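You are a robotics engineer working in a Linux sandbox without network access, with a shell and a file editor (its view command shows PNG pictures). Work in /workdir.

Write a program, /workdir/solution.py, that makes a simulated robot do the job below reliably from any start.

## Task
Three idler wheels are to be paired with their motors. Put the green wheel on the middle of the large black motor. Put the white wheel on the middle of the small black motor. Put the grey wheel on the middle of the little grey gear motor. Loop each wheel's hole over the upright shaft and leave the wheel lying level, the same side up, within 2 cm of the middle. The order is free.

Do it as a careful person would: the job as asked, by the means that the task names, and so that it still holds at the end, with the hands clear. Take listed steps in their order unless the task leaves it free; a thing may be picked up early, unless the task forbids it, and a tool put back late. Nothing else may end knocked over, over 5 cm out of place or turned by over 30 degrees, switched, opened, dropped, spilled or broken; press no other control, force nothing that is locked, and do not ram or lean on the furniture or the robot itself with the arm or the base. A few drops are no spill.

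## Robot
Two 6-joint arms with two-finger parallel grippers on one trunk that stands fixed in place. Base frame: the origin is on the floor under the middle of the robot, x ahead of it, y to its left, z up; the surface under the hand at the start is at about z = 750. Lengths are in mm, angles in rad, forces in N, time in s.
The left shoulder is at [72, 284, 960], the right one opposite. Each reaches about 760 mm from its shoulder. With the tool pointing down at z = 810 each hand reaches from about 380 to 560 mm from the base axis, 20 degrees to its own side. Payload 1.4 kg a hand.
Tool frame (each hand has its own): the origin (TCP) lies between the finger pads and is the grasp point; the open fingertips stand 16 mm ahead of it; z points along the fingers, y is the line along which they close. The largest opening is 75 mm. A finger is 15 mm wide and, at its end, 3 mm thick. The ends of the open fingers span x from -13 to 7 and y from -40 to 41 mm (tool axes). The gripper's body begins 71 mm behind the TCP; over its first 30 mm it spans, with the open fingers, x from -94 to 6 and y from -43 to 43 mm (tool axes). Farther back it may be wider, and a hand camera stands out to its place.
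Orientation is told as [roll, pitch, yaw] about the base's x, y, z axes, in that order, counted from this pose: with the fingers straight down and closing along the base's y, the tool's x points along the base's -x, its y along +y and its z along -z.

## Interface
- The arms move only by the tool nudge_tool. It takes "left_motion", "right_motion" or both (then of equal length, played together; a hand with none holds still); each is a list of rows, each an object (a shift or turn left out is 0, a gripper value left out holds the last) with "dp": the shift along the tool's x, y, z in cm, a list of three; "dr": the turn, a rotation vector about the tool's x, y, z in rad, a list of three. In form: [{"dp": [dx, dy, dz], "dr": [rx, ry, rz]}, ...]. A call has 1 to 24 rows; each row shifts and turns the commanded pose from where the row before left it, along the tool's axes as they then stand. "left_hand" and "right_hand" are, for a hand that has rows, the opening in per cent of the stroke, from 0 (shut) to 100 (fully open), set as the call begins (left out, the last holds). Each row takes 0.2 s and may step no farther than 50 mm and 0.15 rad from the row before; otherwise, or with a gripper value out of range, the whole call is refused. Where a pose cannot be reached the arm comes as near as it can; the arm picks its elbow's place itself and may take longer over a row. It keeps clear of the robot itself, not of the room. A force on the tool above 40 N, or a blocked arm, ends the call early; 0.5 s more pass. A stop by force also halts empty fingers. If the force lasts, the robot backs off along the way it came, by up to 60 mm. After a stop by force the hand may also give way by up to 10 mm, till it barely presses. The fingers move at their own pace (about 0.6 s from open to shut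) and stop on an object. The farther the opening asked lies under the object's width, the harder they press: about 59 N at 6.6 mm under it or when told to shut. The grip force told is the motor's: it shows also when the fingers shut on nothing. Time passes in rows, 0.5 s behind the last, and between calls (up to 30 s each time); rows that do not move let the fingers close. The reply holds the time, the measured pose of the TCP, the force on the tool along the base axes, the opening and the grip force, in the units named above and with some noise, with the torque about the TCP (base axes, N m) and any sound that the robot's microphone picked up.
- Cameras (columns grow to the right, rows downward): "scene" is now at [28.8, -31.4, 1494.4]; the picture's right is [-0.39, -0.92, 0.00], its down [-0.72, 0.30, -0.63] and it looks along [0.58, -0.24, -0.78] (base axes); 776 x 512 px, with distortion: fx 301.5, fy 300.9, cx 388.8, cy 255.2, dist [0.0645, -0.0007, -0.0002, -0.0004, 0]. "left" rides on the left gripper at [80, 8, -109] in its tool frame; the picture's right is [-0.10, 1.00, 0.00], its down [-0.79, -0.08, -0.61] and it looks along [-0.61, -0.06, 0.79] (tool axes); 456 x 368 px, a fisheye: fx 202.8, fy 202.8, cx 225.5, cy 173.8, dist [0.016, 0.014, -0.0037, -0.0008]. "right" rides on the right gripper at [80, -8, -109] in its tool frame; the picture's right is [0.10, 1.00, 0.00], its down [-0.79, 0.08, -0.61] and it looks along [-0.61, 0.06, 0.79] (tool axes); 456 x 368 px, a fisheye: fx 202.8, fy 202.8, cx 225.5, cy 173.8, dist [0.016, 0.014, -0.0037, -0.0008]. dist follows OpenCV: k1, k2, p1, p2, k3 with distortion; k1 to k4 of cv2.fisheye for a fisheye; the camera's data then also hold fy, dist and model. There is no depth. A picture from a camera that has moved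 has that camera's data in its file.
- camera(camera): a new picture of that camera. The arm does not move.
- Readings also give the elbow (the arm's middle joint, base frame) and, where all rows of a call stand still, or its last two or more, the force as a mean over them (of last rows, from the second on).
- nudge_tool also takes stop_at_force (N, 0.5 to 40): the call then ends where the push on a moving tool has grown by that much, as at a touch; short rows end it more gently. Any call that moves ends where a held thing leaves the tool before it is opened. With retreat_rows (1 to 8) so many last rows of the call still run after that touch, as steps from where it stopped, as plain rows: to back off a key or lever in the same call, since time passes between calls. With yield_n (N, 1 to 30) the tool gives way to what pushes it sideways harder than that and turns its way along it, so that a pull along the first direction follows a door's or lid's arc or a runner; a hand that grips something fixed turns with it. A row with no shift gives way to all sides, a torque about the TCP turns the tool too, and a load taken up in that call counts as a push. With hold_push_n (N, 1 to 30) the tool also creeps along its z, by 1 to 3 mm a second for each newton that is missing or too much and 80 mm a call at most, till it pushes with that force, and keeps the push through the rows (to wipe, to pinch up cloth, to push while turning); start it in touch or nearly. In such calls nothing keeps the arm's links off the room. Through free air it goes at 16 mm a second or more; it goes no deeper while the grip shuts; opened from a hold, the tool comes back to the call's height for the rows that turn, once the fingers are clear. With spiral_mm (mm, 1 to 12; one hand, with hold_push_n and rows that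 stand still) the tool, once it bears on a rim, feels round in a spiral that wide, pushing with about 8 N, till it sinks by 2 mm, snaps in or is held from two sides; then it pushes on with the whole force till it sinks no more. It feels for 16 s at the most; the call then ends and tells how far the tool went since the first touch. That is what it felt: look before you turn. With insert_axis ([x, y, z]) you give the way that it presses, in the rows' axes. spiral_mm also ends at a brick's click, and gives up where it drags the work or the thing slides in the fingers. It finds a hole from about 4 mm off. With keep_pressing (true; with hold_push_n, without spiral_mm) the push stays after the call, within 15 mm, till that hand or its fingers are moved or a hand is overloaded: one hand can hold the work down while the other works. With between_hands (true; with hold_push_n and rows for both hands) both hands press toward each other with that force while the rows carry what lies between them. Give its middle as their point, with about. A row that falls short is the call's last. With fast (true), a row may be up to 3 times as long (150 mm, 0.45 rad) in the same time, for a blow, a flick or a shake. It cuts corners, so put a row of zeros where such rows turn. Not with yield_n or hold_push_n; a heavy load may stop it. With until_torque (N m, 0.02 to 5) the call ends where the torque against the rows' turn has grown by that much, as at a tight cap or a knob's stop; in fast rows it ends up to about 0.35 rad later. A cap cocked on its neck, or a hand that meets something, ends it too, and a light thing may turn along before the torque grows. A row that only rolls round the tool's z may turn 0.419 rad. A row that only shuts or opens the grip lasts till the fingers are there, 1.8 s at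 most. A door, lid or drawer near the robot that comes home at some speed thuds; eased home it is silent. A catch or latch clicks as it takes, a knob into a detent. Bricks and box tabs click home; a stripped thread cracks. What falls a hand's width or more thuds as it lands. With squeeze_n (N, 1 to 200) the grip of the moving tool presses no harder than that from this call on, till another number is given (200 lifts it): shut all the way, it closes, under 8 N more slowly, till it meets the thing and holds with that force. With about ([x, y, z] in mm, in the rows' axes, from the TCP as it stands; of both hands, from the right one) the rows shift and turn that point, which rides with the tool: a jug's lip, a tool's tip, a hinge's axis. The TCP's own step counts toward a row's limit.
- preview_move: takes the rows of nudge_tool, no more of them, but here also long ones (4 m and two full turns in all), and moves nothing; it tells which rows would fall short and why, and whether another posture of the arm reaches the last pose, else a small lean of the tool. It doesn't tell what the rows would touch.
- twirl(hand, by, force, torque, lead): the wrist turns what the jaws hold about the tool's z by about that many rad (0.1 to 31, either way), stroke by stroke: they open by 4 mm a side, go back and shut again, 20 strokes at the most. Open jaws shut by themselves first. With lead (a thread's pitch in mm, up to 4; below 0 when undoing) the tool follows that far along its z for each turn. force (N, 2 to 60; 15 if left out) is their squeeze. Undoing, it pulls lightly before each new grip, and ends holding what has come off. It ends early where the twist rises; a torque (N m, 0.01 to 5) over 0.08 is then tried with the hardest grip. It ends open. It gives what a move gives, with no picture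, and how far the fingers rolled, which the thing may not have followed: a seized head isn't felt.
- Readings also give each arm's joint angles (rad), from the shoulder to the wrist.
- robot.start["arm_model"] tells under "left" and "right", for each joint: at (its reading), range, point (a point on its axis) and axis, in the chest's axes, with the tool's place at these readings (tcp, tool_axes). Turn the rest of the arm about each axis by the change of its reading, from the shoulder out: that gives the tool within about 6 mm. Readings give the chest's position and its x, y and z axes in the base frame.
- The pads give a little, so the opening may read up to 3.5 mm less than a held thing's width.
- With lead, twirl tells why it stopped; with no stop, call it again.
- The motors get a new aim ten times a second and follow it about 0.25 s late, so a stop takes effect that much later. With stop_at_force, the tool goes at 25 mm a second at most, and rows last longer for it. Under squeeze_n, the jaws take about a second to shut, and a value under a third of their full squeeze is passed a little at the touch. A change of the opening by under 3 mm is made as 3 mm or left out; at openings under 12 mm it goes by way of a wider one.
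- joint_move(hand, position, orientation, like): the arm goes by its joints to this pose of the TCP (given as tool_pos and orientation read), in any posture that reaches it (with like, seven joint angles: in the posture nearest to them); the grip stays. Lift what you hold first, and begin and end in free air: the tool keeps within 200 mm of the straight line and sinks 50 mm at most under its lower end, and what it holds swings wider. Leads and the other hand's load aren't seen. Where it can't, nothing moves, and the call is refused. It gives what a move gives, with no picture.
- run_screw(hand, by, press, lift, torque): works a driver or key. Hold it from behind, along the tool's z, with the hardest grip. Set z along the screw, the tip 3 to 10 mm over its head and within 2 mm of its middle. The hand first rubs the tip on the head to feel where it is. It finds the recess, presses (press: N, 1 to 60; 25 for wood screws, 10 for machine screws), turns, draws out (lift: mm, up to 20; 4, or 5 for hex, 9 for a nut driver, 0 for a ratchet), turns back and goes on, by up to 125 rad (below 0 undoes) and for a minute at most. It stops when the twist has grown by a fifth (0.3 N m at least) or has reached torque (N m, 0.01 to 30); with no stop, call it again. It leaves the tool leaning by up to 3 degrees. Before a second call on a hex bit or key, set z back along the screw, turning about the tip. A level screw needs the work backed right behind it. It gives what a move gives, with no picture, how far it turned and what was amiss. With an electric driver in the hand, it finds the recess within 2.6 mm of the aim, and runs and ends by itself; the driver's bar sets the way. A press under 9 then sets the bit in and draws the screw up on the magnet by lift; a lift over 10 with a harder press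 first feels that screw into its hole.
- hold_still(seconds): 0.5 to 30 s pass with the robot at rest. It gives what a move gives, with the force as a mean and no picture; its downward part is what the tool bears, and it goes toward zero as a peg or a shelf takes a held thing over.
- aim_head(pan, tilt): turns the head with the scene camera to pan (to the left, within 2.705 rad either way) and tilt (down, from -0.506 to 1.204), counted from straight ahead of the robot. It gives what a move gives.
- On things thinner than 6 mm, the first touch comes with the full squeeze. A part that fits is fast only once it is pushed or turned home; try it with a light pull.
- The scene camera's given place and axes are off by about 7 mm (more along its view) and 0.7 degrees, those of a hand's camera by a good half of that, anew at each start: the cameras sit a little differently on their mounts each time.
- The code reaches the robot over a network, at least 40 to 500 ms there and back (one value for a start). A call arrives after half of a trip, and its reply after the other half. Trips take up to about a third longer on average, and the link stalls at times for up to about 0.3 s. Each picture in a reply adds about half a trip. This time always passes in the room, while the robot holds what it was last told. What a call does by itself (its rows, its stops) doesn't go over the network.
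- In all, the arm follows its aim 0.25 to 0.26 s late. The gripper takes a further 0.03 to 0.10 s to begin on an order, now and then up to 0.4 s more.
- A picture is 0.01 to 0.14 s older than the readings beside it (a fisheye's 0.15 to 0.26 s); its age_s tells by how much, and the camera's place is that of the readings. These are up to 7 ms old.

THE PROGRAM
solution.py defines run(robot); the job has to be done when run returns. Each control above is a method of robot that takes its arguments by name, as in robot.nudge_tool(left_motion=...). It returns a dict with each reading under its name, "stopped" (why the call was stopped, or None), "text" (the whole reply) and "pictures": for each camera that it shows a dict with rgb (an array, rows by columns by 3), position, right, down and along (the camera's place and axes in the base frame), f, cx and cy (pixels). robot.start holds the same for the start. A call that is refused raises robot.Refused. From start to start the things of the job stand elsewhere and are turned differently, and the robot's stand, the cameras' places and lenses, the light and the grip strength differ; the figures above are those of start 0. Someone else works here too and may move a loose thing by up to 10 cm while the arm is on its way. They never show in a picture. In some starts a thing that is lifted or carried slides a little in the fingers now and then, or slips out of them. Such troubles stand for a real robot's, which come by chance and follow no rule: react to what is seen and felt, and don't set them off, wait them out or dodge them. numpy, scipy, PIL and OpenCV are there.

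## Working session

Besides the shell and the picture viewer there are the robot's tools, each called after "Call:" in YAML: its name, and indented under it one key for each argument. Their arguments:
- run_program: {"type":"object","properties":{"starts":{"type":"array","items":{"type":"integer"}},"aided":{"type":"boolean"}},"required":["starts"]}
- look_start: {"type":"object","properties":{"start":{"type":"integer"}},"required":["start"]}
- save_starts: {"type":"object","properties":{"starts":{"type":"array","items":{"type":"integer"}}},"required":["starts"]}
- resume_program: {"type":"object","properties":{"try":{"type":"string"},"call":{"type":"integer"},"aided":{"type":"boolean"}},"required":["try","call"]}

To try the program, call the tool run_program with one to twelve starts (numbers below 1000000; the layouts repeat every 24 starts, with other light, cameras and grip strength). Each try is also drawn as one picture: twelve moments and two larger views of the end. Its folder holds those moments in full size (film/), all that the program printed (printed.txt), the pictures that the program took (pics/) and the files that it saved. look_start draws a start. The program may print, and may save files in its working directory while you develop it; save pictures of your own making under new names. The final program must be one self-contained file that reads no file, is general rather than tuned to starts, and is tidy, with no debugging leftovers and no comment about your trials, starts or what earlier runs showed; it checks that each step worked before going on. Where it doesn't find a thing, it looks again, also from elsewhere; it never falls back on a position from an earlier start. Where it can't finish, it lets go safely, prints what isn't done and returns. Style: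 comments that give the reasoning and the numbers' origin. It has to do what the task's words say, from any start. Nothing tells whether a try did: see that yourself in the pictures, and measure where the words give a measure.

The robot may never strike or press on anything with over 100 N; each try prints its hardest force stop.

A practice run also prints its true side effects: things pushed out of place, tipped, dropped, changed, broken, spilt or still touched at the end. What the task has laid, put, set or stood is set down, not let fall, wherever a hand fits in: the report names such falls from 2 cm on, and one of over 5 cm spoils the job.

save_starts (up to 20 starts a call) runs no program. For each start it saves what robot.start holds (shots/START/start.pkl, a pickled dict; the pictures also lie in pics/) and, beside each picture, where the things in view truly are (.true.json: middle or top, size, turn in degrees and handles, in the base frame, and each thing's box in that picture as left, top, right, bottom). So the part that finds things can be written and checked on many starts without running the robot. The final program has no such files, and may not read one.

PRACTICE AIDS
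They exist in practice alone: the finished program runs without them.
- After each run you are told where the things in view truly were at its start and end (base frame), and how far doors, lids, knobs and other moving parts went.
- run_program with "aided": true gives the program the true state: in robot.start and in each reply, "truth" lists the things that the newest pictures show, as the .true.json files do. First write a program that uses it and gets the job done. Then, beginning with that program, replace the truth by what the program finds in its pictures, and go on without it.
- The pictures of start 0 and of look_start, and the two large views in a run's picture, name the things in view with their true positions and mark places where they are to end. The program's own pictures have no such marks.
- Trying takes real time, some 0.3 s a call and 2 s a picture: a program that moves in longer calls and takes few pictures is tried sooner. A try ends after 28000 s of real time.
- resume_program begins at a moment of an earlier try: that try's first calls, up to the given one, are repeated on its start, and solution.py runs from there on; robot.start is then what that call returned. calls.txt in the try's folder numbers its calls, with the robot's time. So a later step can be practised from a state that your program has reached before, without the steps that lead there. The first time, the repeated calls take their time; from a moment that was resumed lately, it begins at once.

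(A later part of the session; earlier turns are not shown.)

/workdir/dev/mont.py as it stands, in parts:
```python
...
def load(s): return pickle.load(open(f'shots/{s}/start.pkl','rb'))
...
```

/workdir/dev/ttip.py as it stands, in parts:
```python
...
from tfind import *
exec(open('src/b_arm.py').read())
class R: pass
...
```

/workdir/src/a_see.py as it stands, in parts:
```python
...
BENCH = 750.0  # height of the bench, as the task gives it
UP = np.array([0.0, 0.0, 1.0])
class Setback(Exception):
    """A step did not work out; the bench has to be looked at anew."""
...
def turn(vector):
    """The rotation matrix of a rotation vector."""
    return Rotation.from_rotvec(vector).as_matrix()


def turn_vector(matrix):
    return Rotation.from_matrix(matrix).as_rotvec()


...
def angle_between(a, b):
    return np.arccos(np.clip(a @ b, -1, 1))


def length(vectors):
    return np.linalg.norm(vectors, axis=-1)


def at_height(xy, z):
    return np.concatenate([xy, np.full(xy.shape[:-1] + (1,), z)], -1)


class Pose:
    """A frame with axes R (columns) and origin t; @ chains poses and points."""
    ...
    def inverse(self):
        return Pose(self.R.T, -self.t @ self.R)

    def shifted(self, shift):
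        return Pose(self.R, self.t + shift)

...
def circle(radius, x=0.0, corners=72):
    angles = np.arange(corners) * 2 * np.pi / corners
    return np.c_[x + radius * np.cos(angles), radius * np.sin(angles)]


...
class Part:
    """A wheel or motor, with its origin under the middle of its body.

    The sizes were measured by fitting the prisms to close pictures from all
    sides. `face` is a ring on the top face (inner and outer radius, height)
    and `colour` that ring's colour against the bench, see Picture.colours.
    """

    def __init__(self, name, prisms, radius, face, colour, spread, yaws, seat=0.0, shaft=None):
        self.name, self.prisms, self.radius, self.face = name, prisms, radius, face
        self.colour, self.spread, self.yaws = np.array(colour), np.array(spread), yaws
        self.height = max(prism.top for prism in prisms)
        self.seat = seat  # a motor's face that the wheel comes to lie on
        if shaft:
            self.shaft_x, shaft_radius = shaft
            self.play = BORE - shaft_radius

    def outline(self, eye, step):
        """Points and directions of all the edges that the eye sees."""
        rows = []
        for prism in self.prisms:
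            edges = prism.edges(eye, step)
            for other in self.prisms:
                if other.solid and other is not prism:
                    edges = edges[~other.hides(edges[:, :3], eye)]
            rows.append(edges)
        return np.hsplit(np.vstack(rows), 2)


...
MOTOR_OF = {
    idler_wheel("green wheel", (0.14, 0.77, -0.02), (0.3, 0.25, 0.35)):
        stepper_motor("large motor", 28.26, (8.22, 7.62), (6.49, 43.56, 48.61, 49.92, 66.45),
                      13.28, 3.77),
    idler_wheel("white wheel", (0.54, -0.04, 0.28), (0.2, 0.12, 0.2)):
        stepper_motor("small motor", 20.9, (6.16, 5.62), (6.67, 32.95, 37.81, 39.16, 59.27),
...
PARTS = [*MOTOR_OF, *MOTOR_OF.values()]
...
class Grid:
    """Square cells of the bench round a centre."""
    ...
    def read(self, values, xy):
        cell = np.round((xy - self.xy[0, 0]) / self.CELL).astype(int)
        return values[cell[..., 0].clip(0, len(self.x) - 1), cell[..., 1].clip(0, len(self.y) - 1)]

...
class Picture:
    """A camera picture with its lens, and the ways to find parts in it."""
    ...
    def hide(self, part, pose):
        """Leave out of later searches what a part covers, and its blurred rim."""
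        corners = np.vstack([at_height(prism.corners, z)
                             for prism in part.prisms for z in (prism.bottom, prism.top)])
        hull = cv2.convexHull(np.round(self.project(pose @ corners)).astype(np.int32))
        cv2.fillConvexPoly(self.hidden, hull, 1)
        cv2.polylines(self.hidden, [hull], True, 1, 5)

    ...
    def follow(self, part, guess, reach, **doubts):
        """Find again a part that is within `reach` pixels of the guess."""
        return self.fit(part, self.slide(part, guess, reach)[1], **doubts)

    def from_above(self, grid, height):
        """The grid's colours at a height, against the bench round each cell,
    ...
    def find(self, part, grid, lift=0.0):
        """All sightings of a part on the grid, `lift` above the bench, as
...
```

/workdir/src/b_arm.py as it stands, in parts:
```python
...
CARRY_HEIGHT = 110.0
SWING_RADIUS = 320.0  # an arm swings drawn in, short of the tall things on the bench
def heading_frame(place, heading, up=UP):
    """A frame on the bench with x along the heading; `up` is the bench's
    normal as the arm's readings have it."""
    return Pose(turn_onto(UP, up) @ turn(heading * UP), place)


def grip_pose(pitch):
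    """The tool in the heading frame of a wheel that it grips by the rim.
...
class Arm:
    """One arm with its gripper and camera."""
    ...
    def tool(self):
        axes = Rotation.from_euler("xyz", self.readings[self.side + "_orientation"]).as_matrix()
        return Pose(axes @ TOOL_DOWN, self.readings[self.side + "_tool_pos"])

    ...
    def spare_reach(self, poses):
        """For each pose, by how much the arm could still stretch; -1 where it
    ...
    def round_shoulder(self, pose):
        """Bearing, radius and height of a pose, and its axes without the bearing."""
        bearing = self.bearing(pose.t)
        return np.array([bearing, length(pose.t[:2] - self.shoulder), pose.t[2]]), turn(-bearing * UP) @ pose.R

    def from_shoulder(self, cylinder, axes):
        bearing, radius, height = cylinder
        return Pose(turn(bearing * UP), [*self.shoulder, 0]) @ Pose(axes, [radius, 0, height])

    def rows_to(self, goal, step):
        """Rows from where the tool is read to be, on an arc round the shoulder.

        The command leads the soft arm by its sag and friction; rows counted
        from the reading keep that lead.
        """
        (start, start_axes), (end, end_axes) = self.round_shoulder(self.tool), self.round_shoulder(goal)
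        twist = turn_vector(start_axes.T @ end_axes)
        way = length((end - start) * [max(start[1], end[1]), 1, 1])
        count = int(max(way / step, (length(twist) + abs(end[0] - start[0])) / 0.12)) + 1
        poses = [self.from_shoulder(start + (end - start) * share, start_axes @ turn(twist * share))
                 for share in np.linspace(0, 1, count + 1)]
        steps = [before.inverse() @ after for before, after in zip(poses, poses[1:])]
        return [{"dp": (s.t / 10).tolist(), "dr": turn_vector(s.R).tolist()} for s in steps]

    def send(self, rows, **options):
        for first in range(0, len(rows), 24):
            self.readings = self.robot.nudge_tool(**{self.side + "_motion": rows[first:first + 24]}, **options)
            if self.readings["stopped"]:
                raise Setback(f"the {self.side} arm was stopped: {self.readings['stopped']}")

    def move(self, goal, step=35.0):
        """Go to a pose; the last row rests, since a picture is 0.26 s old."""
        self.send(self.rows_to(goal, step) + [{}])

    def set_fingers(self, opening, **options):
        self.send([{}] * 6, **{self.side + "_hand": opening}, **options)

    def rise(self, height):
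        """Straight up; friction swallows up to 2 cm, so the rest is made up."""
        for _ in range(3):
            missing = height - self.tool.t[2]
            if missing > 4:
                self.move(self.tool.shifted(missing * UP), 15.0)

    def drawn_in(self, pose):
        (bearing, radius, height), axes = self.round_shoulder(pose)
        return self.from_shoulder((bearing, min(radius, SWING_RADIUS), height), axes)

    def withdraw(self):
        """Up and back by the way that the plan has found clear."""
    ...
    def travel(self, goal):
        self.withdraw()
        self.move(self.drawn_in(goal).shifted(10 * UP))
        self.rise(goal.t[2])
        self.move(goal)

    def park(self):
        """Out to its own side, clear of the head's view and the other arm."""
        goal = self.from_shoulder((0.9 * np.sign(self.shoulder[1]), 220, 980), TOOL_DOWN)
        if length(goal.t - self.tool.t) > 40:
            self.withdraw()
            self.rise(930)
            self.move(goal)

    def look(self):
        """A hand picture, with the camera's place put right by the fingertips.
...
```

```bash
cd /workdir; python3 - <<'E'
s=open('src/b_arm.py').read()
old=s[s.index("    def rows_to(self, goal, step):"):s.index("    def send(self, rows, **options):")]
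new='''    def arc(self, start, goal, step, twist_step=0.12):
        """Poses from start to goal on an arc round the shoulder."""
        (first, first_axes), (last, last_axes) = self.round_shoulder(start), self.round_shoulder(goal)
        twist = turn_vector(first_axes.T @ last_axes)
        way = length((last - first) * [max(first[1], last[1]), 1, 1])
        count = int(max(way / step, (length(twist) + abs(last[0] - first[0])) / twist_step)) + 1
        return [self.from_shoulder(first + (last - first) * share, first_axes @ turn(twist * share))
                for share in np.linspace(0, 1, count + 1)[1:]]

    def rows(self, poses):
        """Rows through poses, counted from where the tool is read to be.

        The command leads the soft arm by its sag and friction, and rows
        counted from the reading keep that lead.
        """
        steps = [before.inverse() @ after for before, after in zip([self.tool] + poses, poses)]
        return [{"dp": (s.t / 10).tolist(), "dr": turn_vector(s.R).tolist()} for s in steps]

    def can_go(self, look, low):
        """Ask the robot, which also knows where the arm would meet its own trunk."""
        path = self.arc(self.tool, self.drawn_in(look), 150, 0.5) + [look, low]
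        reply = self.robot.preview_move(**{self.side + "_motion": self.rows(path)})
        return not any("fall short" in key for key in reply)

'''
s=s.replace(old,new).replace("self.send(self.rows_to(goal, step) + [{}])","self.send(self.rows(self.arc(self.tool, goal, step)) + [{}])")
open('src/b_arm.py','w').write(s)
E
cat > src/c_plan.py <<'E'


# ------------------------------------------------------------------ planning

# Balls that cover the open hand, as tool x, y, z and radius: fingertips,
# fingers, body, wrist, the camera's bracket and, last, the camera.
HAND = np.array([[0, 40, 8, 9], [0, -40, 8, 9], [-6, 44, -20, 13], [-6, -44, -20, 13],
                 [-14, 42, -52, 20], [-14, -42, -52, 20], [-14, 0, -85, 22],
                 [-50, 25, -90, 28], [-50, -25, -90, 28], [-44, 0, -170, 50],
                 [45, 0, -122, 20], [80, 0, -112, 20]], float)
# Leaning forward lengthens the reach; beyond 0.8 the camera would meet the bench.
PITCHES = np.linspace(0, 0.8, 11)
SIDE_TURNS = np.linspace(-1.5, 1.5, 13)  # of the hand against its arm
# Over a motor the camera has room to spare, and a hole passes a shaft aslant.
TILTS = (0.0, 0.08, 0.16, 0.26)


def penalty(shortfall, scale):
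    return (np.maximum(shortfall, 0) / scale) ** 2


class Stance:
    """How an arm stands at a place: the fingers' heading, their pitch against
    the wheel, and the wheel's own tilt; `height` is the wheel's lowest."""

    def __init__(self, arm, place, heading, pitch, tilt=0.0, height=0.0):
        self.arm, self.place, self.heading, self.pitch, self.tilt = arm, place, heading, pitch, tilt
        self.frame = heading_frame(at_height(place[:2], BENCH), heading)
        self.grip = Pose(turn([0, -tilt, 0]), [0, 0, 0]) @ grip_pose(pitch)
        self.low = self.frame @ self.grip.shifted(height * UP)
        # From this far back the place lies well inside the hand's picture.
        self.look = self.frame @ self.grip.shifted([-70 * (pitch + tilt), 0, CARRY_HEIGHT])
        self.cost = 0.0


class Bench:
    """What is known of the bench: the parts' places and what else stands there."""

    def __init__(self):
        self.grid = Grid((500, 0), 340, 700)  # all that the arms can reach
        self.places, self.finished, self.failed = {}, set(), []
        self.eye = self.to_clutter = self.to_bulk = None

    def map_obstacles(self, picture):
        """Distances to whatever is not bench in a head picture with the parts hidden."""
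        _, seen, bare = picture.from_above(self.grid, 0)
        # Before the bench begins, the floor and the robot itself show.
        begun = np.maximum.accumulate(cv2.erode(bare.astype(np.uint8), np.ones((7, 7))), 0) > 0
        taken = (seen & ~bare & begun).astype(np.uint8)
        # One picture gives no heights; what is wider than 45 mm counts as tall.
        bulk = cv2.morphologyEx(cv2.morphologyEx(taken, cv2.MORPH_CLOSE, np.ones((3, 3))), cv2.MORPH_OPEN,
                                cv2.getStructuringElement(cv2.MORPH_ELLIPSE, (23, 23)))
        clutter = cv2.morphologyEx(taken, cv2.MORPH_OPEN, np.ones((3, 3)))
        self.to_clutter, self.to_bulk, self.to_edge = (
            cv2.distanceTransform(1 - mask, cv2.DIST_L2, 5) * Grid.CELL
            for mask in (clutter, bulk, (~begun).astype(np.uint8)))
        self.eye = picture.camera.t

    def crowding(self, balls, radii, ignored):
        """The cost of how near rows of balls come to the things on the bench."""
        cost = 0.0
        for part, place in self.places.items():
            if part not in ignored:
                beside = length(balls[..., :2] - place[:2]) - part.radius
                above = balls[..., 2] - place[2] - part.height
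                gap = np.where((beside > 0) & (above > 0), np.hypot(beside, above), np.maximum(beside, above))
                cost = cost + penalty(20 - (gap - radii).min(1), 7)
        # A ball is free if it stands over bare bench or the head sees bench behind it.
        stretch = (BENCH - self.eye[2]) / (balls[..., 2:] - self.eye[2])
        behind = self.eye + (balls - self.eye) * stretch
        gap = np.maximum(self.grid.read(self.to_bulk, balls[..., :2]),
                         self.grid.read(self.to_bulk, behind[..., :2]) / stretch[..., 0])
        return cost + penalty(35 - (gap - radii).min(1), 12)

    def stances(self, arm, place, part, pitches, ignored):
        """The ways to grip a wheel at a place, or to bring one to a motor
        there, cheapest first."""
        is_motor = part not in MOTOR_OF
        options = [Stance(arm, place, arm.bearing(place) + side_turn, pitch, tilt, part.seat)
                   for side_turn in SIDE_TURNS for pitch in pitches
                   for tilt in (TILTS if is_motor else [0.0])]
        stages = [[s.low for s in options],
                  [s.frame @ s.grip.shifted((part.height + 25) * UP) for s in options],
                  [s.look for s in options]]
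        spare = np.min([arm.spare_reach(poses) for poses in stages], 0)
        stages += [[arm.arc(arm.drawn_in(s.look), s.look, 100)[index] for s in options] for index in (0,)]
        hands = [np.array([pose @ HAND[:, :3] for pose in poses]) for poses in stages]
        cost = np.max([self.crowding(hand, HAND[:, 3], ignored) for hand in hands], 0)
        camera = hands[0][:, -1:]
        sight = camera + (at_height(place[:2], BENCH + 5) - camera) * np.array([[0.4], [0.6]])
        cost += 0.5 * self.crowding(sight, 5.0, ignored)
        cost += penalty(45 - (camera[:, 0, 2] - BENCH), 10)
        # A nearly straight arm moves in jerks, which a tight hub forgives least.
        tight = is_motor and part.play < 2
        cost += penalty(35 - spare, 14) + tight * penalty(90 - spare, 40)
        if not is_motor:
            cost += penalty(12 - self.grid.read(self.to_clutter, hands[0][:, :2, :2]).min(1), 7)
        for stance, base in zip(options, cost):
            stance.cost = (base + ((stance.heading - arm.bearing(place)) / 0.7) ** 2
                           + (stance.tilt / (0.08 if tight else 0.13)) ** 2
                           # Leaning by 0.6, the camera sees the motor under the wheel.
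                           + is_motor * ((stance.pitch + stance.tilt - 0.6) / 0.35) ** 2
                           + sum(4 for other in self.failed if other.arm is arm
                                 and length(other.place[:2] - place[:2]) < 30
                                 and abs(other.heading - stance.heading) < 0.3))
        # With less to spare than 7 mm the arm wanders by a centimetre.
        return sorted((s for s, room in zip(options, spare) if room > 7), key=lambda s: s.cost)

    def plans(self, arm, wheel):
        """Pairs of stances with one pitch for a wheel and its motor."""
        motor = MOTOR_OF[wheel]
        picks = self.stances(arm, self.places[wheel], wheel, PITCHES, {wheel})
        puts = self.stances(arm, self.places[motor], motor, PITCHES, {wheel, motor})
        best_puts = {put.pitch: put for put in reversed(puts)}
        return [(pick, best_puts[pick.pitch]) for pick in picks if pick.pitch in best_puts]

    def free_spots(self, arm, wheel, pitch):
        """Stances for laying a wheel on bare bench, those nearest its motor first."""
        spots = self.grid.xy[::15, ::15].reshape(-1, 2)
        room = np.min([self.grid.read(self.to_clutter, spots), self.grid.read(self.to_edge, spots)]
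                      + [length(spots - place[:2]) - part.radius
                         for part, place in self.places.items() if part is not wheel], 0)
        radius = length(spots - arm.shoulder)
        spots = spots[(room > 60) & (radius > 300) & (radius < 430 + 200 * pitch)]
        goal = self.places.get(MOTOR_OF[wheel], np.array([400.0, 0.0]))[:2]
        for spot in sorted(spots, key=lambda spot: length(spot - [400, 0]) + 0.3 * length(spot - goal)):
            yield from [s for s in self.stances(arm, spot, wheel, [pitch], {wheel})[:1] if s.cost < 4]
E
cat > src/d_job.py <<'E'


# ------------------------------------------------------------------- the job

# A part in full view scores 0.4 or more in Picture.find, other things 0.2 at most.
FOUND = 0.25
HEAD_VIEWS = ((0.0, 0.9), (0.45, 0.85), (-0.45, 0.85))  # pan and tilt
SQUEEZE = 45.0  # N; holds a wheel firmly against a push on its hole


class Job:
    def __init__(self, robot):
        self.robot, self.bench = robot, Bench()
        self.arms = [Arm(robot, "left"), Arm(robot, "right")]
        self.wheel = self.pitch = self.grip = None  # what is held, and its pose in the tool's frame

    # -- finding the parts

    def head_picture(self):
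        return Picture(self.robot.camera(camera="scene")["pictures"]["scene"])

    def loose_parts(self):
        return [part for part in PARTS if part not in self.bench.finished]

    def spot(self, picture, parts):
        """Poses of those parts that a picture shows; no two may share a place."""
        finds = [(score, part, seen.pose) for part in parts
                 for score, seen in picture.find(part, self.bench.grid) if score > FOUND]
        poses = {}
        for _, part, pose in sorted(finds, key=lambda find: -find[0]):
            others = [p.t for p in poses.values()] + [self.bench.places[p] for p in self.bench.finished]
            if part not in poses and all(length((pose.t - other)[:2]) > 35 for other in others):
                poses[part] = pose
        return poses

    def note(self, part, pose):
        self.bench.places[part] = at_height(pose.t[:2], BENCH)

    def survey(self):
        """Map the bench with the head; look further for what it does not show."""
        for arm in self.arms:
            arm.park()
        self.robot.aim_head(pan=HEAD_VIEWS[0][0], tilt=HEAD_VIEWS[0][1])
        self.robot.hold_still(seconds=0.5)
        picture = self.head_picture()
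        self.check_finished(picture)
        poses = self.spot(picture, self.loose_parts())
        for part, pose in poses.items():
            self.note(part, pose)
        for part, place in self.bench.places.items():
            picture.hide(part, poses.get(part, Pose(np.eye(3), place)))
        self.bench.map_obstacles(picture)
        views = self.further_views()
        while missing := [part for part in PARTS if part not in self.bench.places]:
            if (picture := next(views, None)) is None:
                break
            for part, pose in self.spot(picture, missing).items():
                self.note(part, pose)
        for arm in self.arms:
            arm.park()

    def further_views(self):
        for pan, tilt in HEAD_VIEWS[1:] + HEAD_VIEWS[:1]:
            self.robot.aim_head(pan=pan, tilt=tilt)
            self.robot.hold_still(seconds=0.5)
            yield self.head_picture()
        for arm in self.arms:
            for bearing in (0.2, -0.3, -0.8):  # from its own side across the middle
                arm.travel(arm.from_shoulder((bearing * np.sign(arm.shoulder[1]), SWING_RADIUS, BENCH + 200),
                                             grip_pose(0.25).R))
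                yield arm.look()
            arm.park()

    def check_finished(self, picture):
        """Follow the finished pairs, and reopen one that has come apart."""
        for wheel, motor in MOTOR_OF.items():
            if wheel not in self.bench.finished:
                continue
            places = self.bench.places
            seen = [s.pose.t for score, s in picture.find(wheel, self.bench.grid, motor.seat) if score > FOUND / 2]
            if any(length((place - places[wheel])[:2]) < 20 for place in seen):
                continue
            bare = any(score > FOUND for score, _ in picture.find(motor, self.bench.grid))
            if bare:
                print(f"The {wheel.name} is no longer on the {motor.name}.")
                self.bench.finished -= {wheel, motor}
                del places[wheel], places[motor]
            elif seen:
                places[wheel], places[motor] = seen[0], at_height(seen[0][:2], BENCH)

    def find_near(self, picture, part, stance):
        """The part's pose in a hand picture, if it still stands at the stance."""
        found = picture.find(part, Grid(stance.place, 140, 140))  # things are moved by 10 cm at most
        if not found or found[0][0] < FOUND:
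            del self.bench.places[part]
            return None
        pose = found[0][1].pose
        if length((pose.t - stance.place)[:2]) > 45:  # more than the cameras disagree
            print(f"The {part.name} has been moved.")
            self.note(part, pose)
            return None
        return pose

    def track(self, picture, part, pose, reach, **doubts):
        seen = picture.follow(part, pose, reach, **doubts)
        if seen.quality < 0.5:
            raise Setback(f"lost sight of the {part.name}")
        return seen.pose

    def others_moved(self, ignored):
        """Look with the head whether the parts round about still stand as mapped."""
        moved = False
        for part, pose in self.spot(self.head_picture(), [p for p in self.loose_parts() if p is not self.wheel]).items():
            if part not in ignored and length((pose.t - self.bench.places.get(part, pose.t))[:2]) > 30:
                print(f"The {part.name} has been moved.")
                self.note(part, pose)
                moved = True
        return moved

    # -- taking a wheel

    def pick(self, wheel, stance):
        arm = stance.arm
        arm.travel(stance.look)
        pose = self.find_near(arm.look(), wheel, stance)
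        if pose is None or self.others_moved({wheel}):
            raise Setback(f"the bench has changed on the way to the {wheel.name}")

        def gripping(height):
            return heading_frame(pose.t, stance.heading, pose.up) @ stance.grip.shifted(height * UP)

        # Short steps at the end: the arm follows each only to a few millimetres.
        for height, step in ((50, 25), (20, 12), (6, 8), (0, 5), (0, 5), (0, 5), (0, 5)):
            arm.move(gripping(height), step)
            pose = self.track(arm.look(), wheel, pose, 14)
            ahead, aside, above = (arm.tool.t - gripping(0).t) @ turn(stance.heading * UP)
            # The pads are 15 mm wide, the rim 12 high, the jaws 19 wider than the wheel.
            if abs(ahead) < 3 and abs(aside) < 4.5 and above < 2.5:
                break
        else:
            self.bench.failed.append(stance)
            raise Setback(f"the fingers did not get round the {wheel.name}")
        arm.set_fingers(0, squeeze_n=SQUEEZE)
        self.wheel, self.pitch, self.grip = wheel, stance.pitch, arm.tool.inverse() @ pose
        self.bench.failed.append(stance)
        self.look_at_load(arm, 14)
        self.bench.failed.pop()
        del self.bench.places[wheel]

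    def look_at_load(self, arm, reach=8):
        """A hand picture with the held wheel measured anew, as it may slide, and hidden."""
        if not arm.holds_wheel:
            raise Setback(f"the {self.wheel.name} is not in the fingers")
        picture = arm.look()
        pose = self.track(picture, self.wheel, arm.tool @ self.grip, reach, tilt_doubt=0.15)
        self.grip = arm.tool.inverse() @ pose
        picture.hide(self.wheel, pose)
        return picture

    def holding_at(self, stance, place, up):
        """The tool's pose that has the held wheel's hole at a place, lying as planned."""
        forward = np.cross([0, 1, 0], self.grip.up)
        forward /= length(forward)
        held = Pose(np.c_[forward, np.cross(self.grip.up, forward), self.grip.up], self.grip.t)
        tilt = Pose(turn([0, -stance.tilt, 0]), [0, 0, 0])
        return heading_frame(place, stance.heading, up) @ tilt @ held.inverse()

    # -- putting it on its motor

    def carry_to(self, motor, stance):
        """Bring the wheel before its motor, wherever that now stands;
        returns the stance and the motor's pose."""
        arm = stance.arm
        for _ in range(4):
            arm.travel(stance.look)
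            pose = self.find_near(self.look_at_load(arm, 14), motor, stance)
            if pose is not None and not self.others_moved({motor}):
                return stance, pose
            if motor not in self.bench.places:
                arm.withdraw()
                for picture in (self.head_picture(), self.look_at_load(arm, 14)):
                    if motor not in self.bench.places and (poses := self.spot(picture, [motor])):
                        self.note(motor, poses[motor])
            if motor not in self.bench.places:
                break
            options = self.bench.stances(arm, self.bench.places[motor], motor, [self.pitch], {motor})
            if not options or options[0].cost > 15:
                break
            stance = options[0]
        raise Setback(f"the {motor.name} is not to be reached with this grip")

    def thread(self, motor, stance, pose):
        """Lower the wheel over the shaft onto its seat; returns the motor's pose."""
        arm, shaft = stance.arm, motor.height - motor.seat
        arm.move(self.holding_at(stance, pose @ [motor.shaft_x, 0, motor.height + 35], pose.up), 20)
        pose = self.track(self.look_at_load(arm), motor, pose, 14)
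        arm.move(self.holding_at(stance, pose @ [motor.shaft_x, 0, motor.height + 22], pose.up), 10)
        for attempt in range(8):
            lead, last = 0.0, None
            for _ in range(24):
                picture = self.look_at_load(arm)
                full_view = last is None or last > shaft + 15
                pose = self.track(picture, motor, pose, 8, tilt_doubt=0.05 if full_view else 0.01,
                                  yaw_doubt=0.3 if full_view else 0.03)
                way = pose @ [motor.shaft_x, 0, motor.seat] - (arm.tool @ self.grip).t
                left = -way @ pose.up
                aside = way + left * pose.up
                over = left - shaft
                lead = max(lead + left - last, 0) if last is not None else 0.0
                TRACE(attempt=attempt, over=over, left=left, aside=aside @ turn(stance.heading * UP), lead=lead)
                if left < 1.0 + 30 * stance.tilt or (left < 5 + 30 * stance.tilt and lead > 6):
                    return pose
                if lead > 8:
                    break
                if over > 8:
                    down = min(over - 5, 7)
                elif over > 1.5 and length(aside) > 0.5 * motor.play:
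                    down = 0.5
                elif over > -2:
                    down = max(over, 0) + 3
                else:
                    down = min(left + 1, 10)
                touching = -2 < over < 1
                arm.move(arm.tool.shifted((0 if touching else 0.7) * aside - down * pose.up), 5)
                lead, last = lead + down, left
            arm.rise(arm.tool.t[2] + max(22 - over, 10))
        raise Setback(f"the {self.wheel.name} did not go over the shaft")

    def let_go(self, arm):
        arm.set_fingers(100)
        self.wheel = None

    def place(self, wheel, stance):
        motor = MOTOR_OF[wheel]
        stance, pose = self.carry_to(motor, stance)
        arm = stance.arm
        self.bench.failed.append(stance)
        pose = self.thread(motor, stance, pose)
        self.let_go(arm)
        arm.rise(arm.tool.t[2] + 35)
        seat = pose.shifted(pose.R @ [motor.shaft_x, 0, motor.seat])
        lying = self.track(arm.look(), wheel, seat, 14, tilt_doubt=0.15)
        TRACE(lying=seat.inverse() @ lying.t, tilt=angle_between(lying.up, seat.up))
        if length(lying.t - seat.t) > 12 or angle_between(lying.up, seat.up) > 0.15:
            raise Setback(f"the {wheel.name} does not lie level on the {motor.name}")
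        self.bench.failed.pop()
        self.bench.finished |= {wheel, motor}
        self.bench.places[wheel] = self.bench.places[motor] + pose.R @ [motor.shaft_x, 0, 0] + motor.seat * UP
        print(f"The {wheel.name} lies on the {motor.name}.")

    # -- the whole

    def lay_down(self, arm):
        """Set the held wheel on bare bench, by feel."""
        stance = next(self.bench.free_spots(arm, self.wheel, self.pitch), None)
        if stance is None:
            raise Setback(f"no room to lay the {self.wheel.name} down")
        arm.travel(stance.look)
        arm.move(self.holding_at(stance, stance.frame @ [0, 0, 30], UP), 15)
        arm.send([{}] * 20, hold_push_n=3, insert_axis=(-UP @ arm.tool.R).tolist())
        self.note(self.wheel, stance.frame)
        self.let_go(arm)

    def free_hands(self):
        for arm in self.arms:
            if self.wheel and arm.holds_wheel:
                self.lay_down(arm)
            elif arm.gap < 70:
                arm.rise(BENCH + 95)
                self.let_go(arm)

    def next_plan(self):
        """The wheel that is easiest now, with its two stances."""
        ready = [wheel for wheel, motor in MOTOR_OF.items() if wheel not in self.bench.finished
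                 and wheel in self.bench.places and motor in self.bench.places]
        plans = [(wheel, *plan) for wheel in ready for arm in self.arms for plan in self.bench.plans(arm, wheel)]
        for wheel, pick, put in sorted(plans, key=lambda plan: plan[1].cost + plan[2].cost)[:30]:
            if all(stance.arm.can_go(stance.look, stance.low) for stance in (pick, put)):
                return wheel, pick, put
        return None

    def work(self):
        for _ in range(14):
            try:
                self.free_hands()
                self.survey()
                plan = self.next_plan()
                if plan is None:
                    return
                wheel, pick, put = plan
                TRACE(wheel=wheel.name, arm=pick.arm.side, pitch=pick.pitch, turns=[s.heading - s.arm.bearing(s.place) for s in (pick, put)], tilt=put.tilt, cost=[pick.cost, put.cost], r=[length(s.place[:2] - s.arm.shoulder) for s in (pick, put)])
                self.pick(wheel, pick)
                self.place(wheel, put)
            except (Setback, self.robot.Refused) as reason:
                print(f"Setback: {reason}.")


def run(robot):
    job = Job(robot)
    job.work()
    for wheel, motor in MOTOR_OF.items():
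        if wheel not in job.bench.finished:
            print(f"Not done: the {wheel.name} is not on the {motor.name}.")
E
cat > src/z_dev.py <<'E'


# ---- development wrapper
import pickle, traceback
LOG = []
def TRACE(**k):
    LOG.append(('trace', k, {}))
    with open('trace.txt', 'a') as f:
        f.write(f'{len(LOG)} ' + ' '.join(f'{n}={v if isinstance(v, str) else np.round(v, 2)}' for n, v in k.items()) + '\n')
_print = print
def print(*a):
    _print(*a); TRACE(say=' '.join(map(str, a)))
class Spy:
    def __init__(s, r): s._r = r; s.start = r.start; s.Refused = r.Refused; LOG.append(('start', {}, r.start))
    def __getattr__(s, n):
        def f(**k):
            r = getattr(s._r, n)(**k); LOG.append((n, k, r)); return r
        return f
_run = run
def run(robot):
    try: _run(Spy(robot))
    except Exception: _print(traceback.format_exc()[-900:])
    finally: pickle.dump(LOG, open('log.pkl', 'wb'))
E
cat > dev/mk.sh <<'E'
#!/bin/bash
cd /workdir; cat src/a_see.py src/b_arm.py src/c_plan.py src/d_job.py $1 src/z_dev.py > solution.py; python3 -c "import ast;ast.parse(open('solution.py').read())"
E
chmod +x dev/mk.sh; dev/mk.sh
cat > dev/tplan.py <<'E'
import sys; sys.path.insert(0,'dev')
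from tfind import *
for f in 'b_arm','c_plan','d_job': exec(open(f'src/{f}.py').read())
class R:
    def aim_head(s,**k): pass
    def hold_still(s,**k): pass
    def camera(s,camera): return s.pic
Arm.park=lambda s:None
ims=[]
for run in sys.argv[1:]:
    log=pickle.load(open(run+'/log.pkl','rb')); rb=R(); rb.start=log[0][2]
    rb.pic=[r for n,k,r in log if n=='camera' and k['camera']=='scene'][0]
    j=Job(rb); t0=time.time(); j.survey(); b=j.bench
    im=np.dstack([np.clip(b.to_bulk*3,0,255),np.clip(b.to_clutter*10,0,255),np.clip(b.to_edge*3,0,255)]).astype(np.uint8)
    for p,x in b.places.items(): cv2.circle(im,(int((x[1]+700)/2),int((x[0]-160)/2)),int(p.radius/2),(0,0,0),1)
    ims.append(im[::-1,::-1])
    for w in MOTOR_OF:
        pl=sorted([p for a in j.arms for p in b.plans(a,w)],key=lambda p:p[0].cost+p[1].cost)
        if not pl: print(run,w.name,'NONE'); continue
        pick,put=pl[0]
        print(run[5:],w.name,pick.arm.side,'pitch',round(pick.pitch,2),'turns',np.round([s.heading-s.arm.bearing(s.place) for s in(pick,put)],2),'tilt',put.tilt,'cost',np.round([pick.cost,put.cost],1),'r',np.round([length(s.place[:2]-s.arm.shoulder) for s in(pick,put)]))
    print(round(time.time()-t0,1),'s')
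if len(ims)%2: ims.append(ims[0]*0)
cv2.imwrite('dev/m0.png',np.vstack([np.hstack(ims[i:i+2]) for i in range(0,len(ims),2)])[:,:,::-1])
E
python3 dev/tplan.py runs/00[67]*
```

```text
006_start24 green wheel right pitch 0.72 turns [-1.25  0.  ] tilt 0.0 cost [4.  0.1] r [515. 310.]
006_start24 white wheel right pitch 0.64 turns [0. 0.] tilt 0.0 cost [0.  0.1] r [397. 605.]
006_start24 grey wheel left pitch 0.8 turns [0. 0.] tilt 0.0 cost [0.4 1.1] r [582. 625.]
6.5 s
006_start27 green wheel left pitch 0.64 turns [0. 0.] tilt 0.0 cost [0. 0.] r [562. 535.]
006_start27 white wheel left pitch 0.56 turns [0. 0.] tilt 0.0 cost [0. 0.] r [366. 491.]
006_start27 grey wheel left pitch 0.48 turns [0. 0.] tilt 0.0 cost [0.  0.1] r [197. 489.]
5.6 s
007_start14 green wheel right pitch 0.48 turns [0. 0.] tilt 0.0 cost [0.  0.1] r [560. 307.]
007_start14 white wheel right pitch 0.72 turns [0. 0.] tilt 0.0 cost [0.  0.1] r [424. 613.]
007_start14 grey wheel left pitch 0.64 turns [0. 0.] tilt 0.0 cost [0.1 0. ] r [585. 512.]
5.2 s
007_start19 green wheel left pitch 0.56 turns [0. 0.] tilt 0.0 cost [0. 0.] r [529. 453.]
007_start19 white wheel left pitch 0.56 turns [0. 0.] tilt 0.0 cost [0. 0.] r [296. 486.]
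007_start19 grey wheel left pitch 0.72 turns [ 0.   -0.25] tilt 0.0 cost [0.  1.1] r [386. 575.]
4.9 s
007_start20 green wheel right pitch 0.56 turns [0. 0.] tilt 0.0 cost [0. 0.] r [384. 327.]
007_start20 white wheel right pitch 0.56 turns [0. 0.] tilt 0.0 cost [0. 0.] r [297. 500.]
007_start20 grey wheel right pitch 0.56 turns [0. 0.] tilt 0.0 cost [0.  0.1] r [382. 502.]
4.9 s
007_start7 green wheel right pitch 0.56 turns [-0.25  0.  ] tilt 0.0 cost [0.1 0. ] r [418. 234.]
007_start7 white wheel right pitch 0.56 turns [0. 0.] tilt 0.0 cost [0. 0.] r [405. 523.]
007_start7 grey wheel right pitch 0.56 turns [0. 0.] tilt 0.0 cost [0. 0.] r [489. 525.]
4.7 s
```

View /workdir/dev/m0.png

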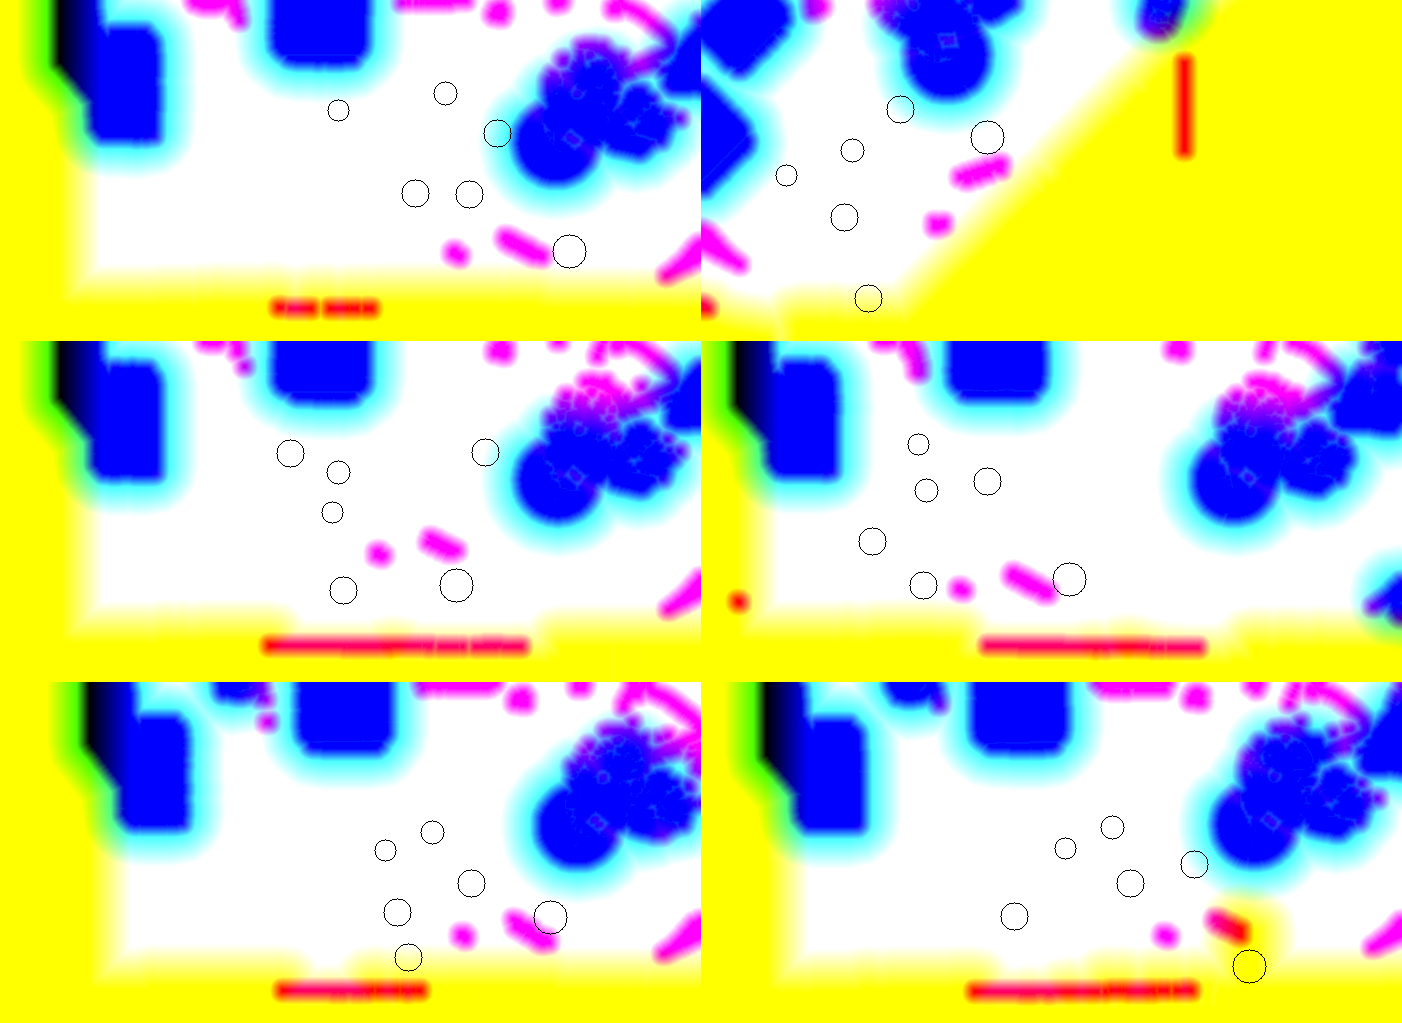

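Call:
run_program:
  starts: [20]
  aided: true

```text
start 20: the program ran to its end; ended at 469 s after 428 calls; force stops 0; side effects: none; picture: runs/011_start20/film.png
truly, at the start (base frame, mm): green idler wheel middle [444.0, -243.0, 756.0], turned -41.0 degrees; large stepper motor middle [374.0, -407.0, 775.0], turned -96.0 degrees; white idler wheel middle [294.0, -115.0, 756.0], turned 46.0 degrees; small stepper motor marked x middle [543.0, -167.0, 770.0], turned -147.0 degrees; grey idler wheel middle [384.0, -93.0, 756.0], turned 120.0 degrees; small gear motor middle [509.0, -67.0, 763.0], turned 20.0 degrees; large stepper motor shaft middle [374.0, -402.0, 809.0], turned to 0.0 degrees (shut 0.0, open 360.0); tight bore of the white idler wheel middle [294.0, -115.0, 758.0], slid to 0.0 (shut 0.0, open 5.0); yellow motor strap middle [344.0, -361.0, 752.0], turned 58.0 degrees; brown prototype board middle [350.0, -287.0, 752.0], turned 59.0 degrees; black cable clip middle [334.0, -229.0, 755.0], turned 63.0 degrees; boom signal wire middle [535.0, -433.0, 980.0]; boom servo wire middle [547.0, -438.0, 966.0]; boom turntable middle [557.0, -449.0, 852.0], turned to -0.0 degrees (shut 0.0, open 20.0); boom upper link middle [512.0, -539.0, 987.0], turned to -0.0 degrees (shut 0.0, open 20.0); boom forearm middle [517.0, -508.0, 1056.0], turned to 0.0 degrees (shut 0.0, open 25.0)
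truly, at the end (base frame, mm): green idler wheel middle [373.0, -401.0, 807.0], turned -61.0 degrees; large stepper motor middle [374.0, -407.0, 775.0], turned -96.0 degrees; white idler wheel middle [548.0, -166.0, 796.0], turned 24.0 degrees; small stepper motor marked x middle [543.0, -167.0, 770.0], turned -147.0 degrees; grey idler wheel middle [502.0, -64.0, 779.0], turned 86.0 degrees; small gear motor middle [503.0, -66.0, 763.0], turned 26.0 degrees; tight bore of the green idler wheel middle [373.0, -401.0, 809.0], slid to 0.0 (shut 0.0, open 5.0); large stepper motor shaft middle [374.0, -402.0, 809.0], turned to -0.0 degrees (shut 0.0, open 360.0); yellow motor strap middle [344.0, -361.0, 752.0], turned 58.0 degrees; boom upper link middle [512.0, -539.0, 987.0], turned to -0.0 degrees (shut 0.0, open 20.0); brown prototype board middle [350.0, -287.0, 752.0], turned 59.0 degrees; boom forearm middle [517.0, -508.0, 1056.0], turned to 0.0 degrees (shut 0.0, open 25.0); boom signal wire middle [535.0, -433.0, 980.0]; bottle cap middle [310.0, -800.0, 966.0], turned 90.0 degrees; boom servo wire middle [547.0, -438.0, 966.0]; black cable clip middle [334.0, -229.0, 755.0], turned 63.0 degrees
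truly, parts that move: large stepper motor shaft turns from 0 (shut) to 360 (open) degrees: 0 at the start, 0 to 0 on the way, -0 at the end; tight bore of the white idler wheel slides from 0 (shut) to 5 (open) mm: 0 at the start, 0 to 0 on the way, 0 at the end; boom turntable turns from 0 (shut) to 20 (open) degrees: -0 at the start, -0 to -0 on the way, -0 at the end; boom upper link turns from 0 (shut) to 20 (open) degrees: -0 at the start, -0 to -0 on the way, -0 at the end; boom forearm turns from 0 (shut) to 25 (open) degrees: 0 at the start, 0 to 0 on the way, 0 at the end; tight bore of the green idler wheel slides from 0 (shut) to 5 (open) mm: 0 at the start, 0 to 0 on the way, 0 at the end; gear motor shaft turns from 0 (shut) to 360 (open) degrees: 0 at the start, 0 to 0 on the way, -0 at the end; tight bore of the grey idler wheel slides from 0 (shut) to 5 (open) mm: 0 at the start, 0 to 0 on the way, 0 at the end
Setback: lost sight of the green wheel.
The green wheel lies on the large motor.
Setback: the grey wheel did not go over the shaft.
The white wheel lies on the small motor.
Setback: the grey wheel did not go over the shaft.
The grey wheel lies on the gear motor.
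```

```bash
cd /workdir; cat runs/011_start20/trace.txt | cut -c1-150 | head -120
```

```text
14 wheel=green wheel arm=right pitch=0.56 turns=[0. 0.] tilt=0.0 cost=[0.   0.01] r=[384.38 326.05]
25 say=Setback: lost sight of the green wheel.
38 wheel=green wheel arm=right pitch=0.56 turns=[0. 0.] tilt=0.0 cost=[0.   0.01] r=[377.01 326.45]
67 attempt=0 over=22.93 left=39.46 aside=[-1.53 -0.49  0.03] lead=0.0
70 attempt=0 over=20.43 left=36.96 aside=[-5.67 -0.73  0.12] lead=4.5
73 attempt=0 over=12.72 left=29.25 aside=[-2.06 -0.89  0.04] lead=3.79
76 attempt=0 over=5.78 left=22.31 aside=[-0.17 -0.77  0.01] lead=3.85
79 attempt=0 over=-3.04 left=13.49 aside=[ 0.49 -0.72 -0.  ] lead=3.81
82 attempt=0 over=-13.07 left=3.46 aside=[-1.32 -0.81  0.03] lead=3.78
85 attempt=0 over=-16.77 left=-0.24 aside=[-0.91 -0.7   0.02] lead=4.54
90 lying=[-1.23  0.57  0.86] tilt=0.01
91 say=The green wheel lies on the large motor.
103 wheel=grey wheel arm=right pitch=0.56 turns=[0. 0.] tilt=0.0 cost=[0.   0.06] r=[381.88 501.68]
132 attempt=0 over=29.46 left=44.53 aside=[-4.9   0.64  0.08] lead=0.0
135 attempt=0 over=20.13 left=35.2 aside=[-1.53  0.77  0.02] lead=0
138 attempt=0 over=12.43 left=27.5 aside=[1.29 0.83 0.  ] lead=0
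141 attempt=0 over=5.8 left=20.87 aside=[-0.33  1.    0.03] lead=0.38
144 attempt=0 over=5.82 left=20.89 aside=[-0.11  0.99  0.02] lead=0.9
147 attempt=0 over=5.01 left=20.08 aside=[-0.19  0.87  0.02] lead=0.58
150 attempt=0 over=4.75 left=19.82 aside=[-0.64  0.78  0.03] lead=0.82
153 attempt=0 over=4.71 left=19.78 aside=[-0.33  0.8   0.02] lead=1.28
156 attempt=0 over=3.99 left=19.06 aside=[-0.67  0.74  0.03] lead=1.07
159 attempt=0 over=2.59 left=17.66 aside=[0.   0.3  0.01] lead=0.16
162 attempt=0 over=0.6 left=15.67 aside=[-0.34  0.32  0.01] lead=3.76
165 attempt=0 over=0.47 left=15.54 aside=[-1.1   0.2   0.02] lead=7.23
168 attempt=0 over=0.68 left=15.75 aside=[-1.05  0.08  0.02] lead=10.91
172 attempt=1 over=18.15 left=33.22 aside=[ 2.84 -0.63 -0.06] lead=0.0
175 attempt=1 over=19.63 left=34.7 aside=[-0.14 -0.82 -0.02] lead=8.48
179 attempt=2 over=27.37 left=42.44 aside=[ 0.84 -1.03 -0.03] lead=0.0
182 attempt=2 over=27.92 left=42.99 aside=[ 0.05 -1.01 -0.02] lead=7.55
185 attempt=2 over=29.51 left=44.58 aside=[-5.34 -1.09  0.06] lead=16.13
190 attempt=3 over=39.14 left=54.21 aside=[ 0.01 -1.64 -0.05] lead=0.0
193 attempt=3 over=40.08 left=55.15 aside=[-2.66 -1.45  0.  ] lead=7.94
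196 attempt=3 over=35.24 left=50.31 aside=[-0.94 -1.4  -0.02] lead=10.1
200 attempt=4 over=45.34 left=60.41 aside=[ 2.5  -1.75 -0.09] lead=0.0
203 attempt=4 over=45.86 left=60.93 aside=[ 0.98 -2.03 -0.09] lead=7.53
206 attempt=4 over=47.78 left=62.85 aside=[-4.38 -1.66  0.02] lead=16.44
211 attempt=5 over=57.91 left=72.98 aside=[-0.4  -2.23 -0.08] lead=0.0
214 attempt=5 over=58.44 left=73.51 aside=[-2.57 -1.7  -0.02] lead=7.53
217 attempt=5 over=53.55 left=68.62 aside=[-0.47 -1.11 -0.03] lead=9.63
221 attempt=6 over=66.02 left=81.09 aside=[ 2.46 -0.05 -0.03] lead=0.0
224 attempt=6 over=67.06 left=82.13 aside=[-0.38 -0.36 -0.01] lead=8.03
228 attempt=7 over=73.04 left=88.11 aside=[-0.11  0.13  0.  ] lead=0.0
231 attempt=7 over=73.9 left=88.97 aside=[-2.23  0.58  0.03] lead=7.86
234 attempt=7 over=68.88 left=83.95 aside=[-1.28 -0.1   0.01] lead=9.84
237 say=Setback: the grey wheel did not go over the shaft.
259 wheel=white wheel arm=right pitch=0.48 turns=[0. 0.] tilt=0.0 cost=[0.   0.12] r=[296.6  499.98]
288 attempt=0 over=26.79 left=46.9 aside=[-2.5   0.43  0.05] lead=0.0
291 attempt=0 over=18.51 left=38.62 aside=[-0.67  0.7   0.02] lead=0
294 attempt=0 over=11.54 left=31.65 aside=[-0.01  0.43  0.01] lead=0.03
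297 attempt=0 over=4.47 left=24.58 aside=[-1.14  0.76  0.02] lead=0
300 attempt=0 over=-2.26 left=17.85 aside=[-0.48  0.67  0.02] lead=0.74
303 attempt=0 over=-12.19 left=7.92 aside=[0.66 0.77 0.  ] lead=0.81
306 attempt=0 over=-19.9 left=0.21 aside=[-0.87  0.64  0.02] lead=2.01
311 lying=[ 0.66 -0.75  0.9 ] tilt=0.0
312 say=The white wheel lies on the small motor.
323 wheel=grey wheel arm=left pitch=0.72 turns=[0. 0.] tilt=0.0 cost=[0.   0.14] r=[459.59 576.22]
352 attempt=0 over=24.15 left=39.22 aside=[-1.08  0.67 -0.07] lead=0.0
355 attempt=0 over=20.61 left=35.68 aside=[-2.21  0.16 -0.09] lead=3.46
358 attempt=0 over=11.4 left=26.47 aside=[0.91 0.22 0.01] lead=1.24
361 attempt=0 over=5.6 left=20.67 aside=[-0.26 -0.36  0.01] lead=1.84
364 attempt=0 over=0.59 left=15.66 aside=[-0.88 -0.39 -0.  ] lead=5.43
367 attempt=0 over=0.7 left=15.77 aside=[-0.93 -0.46 -0.  ] lead=9.14
371 attempt=1 over=19.43 left=34.5 aside=[ 1.26 -0.36  0.05] lead=0.0
374 attempt=1 over=19.63 left=34.7 aside=[ 0.5  -0.35  0.03] lead=7.19
377 attempt=1 over=21.74 left=36.81 aside=[-2.71 -0.45 -0.06] lead=16.31
382 attempt=2 over=29.5 left=44.57 aside=[-0.49 -0.79  0.02] lead=0.0
385 attempt=2 over=30.43 left=45.5 aside=[-1.45 -0.84 -0.  ] lead=7.93
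388 attempt=2 over=29.09 left=44.16 aside=[-3.74 -0.46 -0.06] lead=13.59
392 attempt=3 over=37.44 left=52.51 aside=[-0.26 -0.39  0.01] lead=0.0
395 attempt=3 over=38.24 left=53.31 aside=[-1.22 -0.73  0.  ] lead=7.8
398 attempt=3 over=36.58 left=51.65 aside=[-2.65 -0.38 -0.04] lead=13.14
402 attempt=4 over=43.39 left=58.46 aside=[1.28 0.04 0.02] lead=0.0
405 attempt=4 over=43.82 left=58.89 aside=[0.56 0.04 0.01] lead=7.43
408 attempt=4 over=45.9 left=60.97 aside=[-4.37  0.46 -0.08] lead=16.51
413 attempt=5 over=54.9 left=69.97 aside=[-1.51  0.49 -0.05] lead=0.0
416 attempt=5 over=54.81 left=69.88 aside=[-2.6   0.56 -0.07] lead=6.91
419 attempt=5 over=48.59 left=63.66 aside=[-0.3   0.72 -0.03] lead=7.69
422 attempt=5 over=46.83 left=61.9 aside=[-1.64  0.89 -0.06] lead=12.94
426 attempt=6 over=55.89 left=70.96 aside=[3.42 0.45 0.03] lead=0.0
429 attempt=6 over=58.66 left=73.73 aside=[ 0.22  0.79 -0.03] lead=9.77
433 attempt=7 over=65.06 left=80.13 aside=[-1.33  1.28 -0.09] lead=0.0
436 attempt=7 over=65.12 left=80.19 aside=[-3.13  0.92 -0.11] lead=7.06
439 attempt=7 over=58.71 left=73.78 aside=[ 1.03  0.72 -0.02] lead=7.65
442 attempt=7 over=57.34 left=72.41 aside=[-0.8   1.3  -0.07] lead=13.28
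445 say=Setback: the grey wheel did not go over the shaft.
465 wheel=grey wheel arm=right pitch=0.56 turns=[ 0.  -0.5] tilt=0.0 cost=[0.   0.52] r=[449.87 496.81]
494 attempt=0 over=23.24 left=38.31 aside=[-1.17 -0.54  0.01] lead=0.0
497 attempt=0 over=21.13 left=36.2 aside=[-3.39 -1.84  0.02] lead=4.89
500 attempt=0 over=13.25 left=28.32 aside=[-1.44 -0.78 -0.  ] lead=4.01
503 attempt=0 over=6.16 left=21.23 aside=[-0.43 -0.02  0.  ] lead=3.92
506 attempt=0 over=-3.53 left=11.54 aside=[-0.09  0.37  0.  ] lead=3.39
509 attempt=0 over=-12.39 left=2.68 aside=[-0.07  0.19  0.  ] lead=4.53
512 attempt=0 over=-14.62 left=0.45 aside=[-0.78 -0.18  0.  ] lead=5.97
517 lying=[0.22 0.11 1.14] tilt=0.02
518 say=The grey wheel lies on the gear motor.
```

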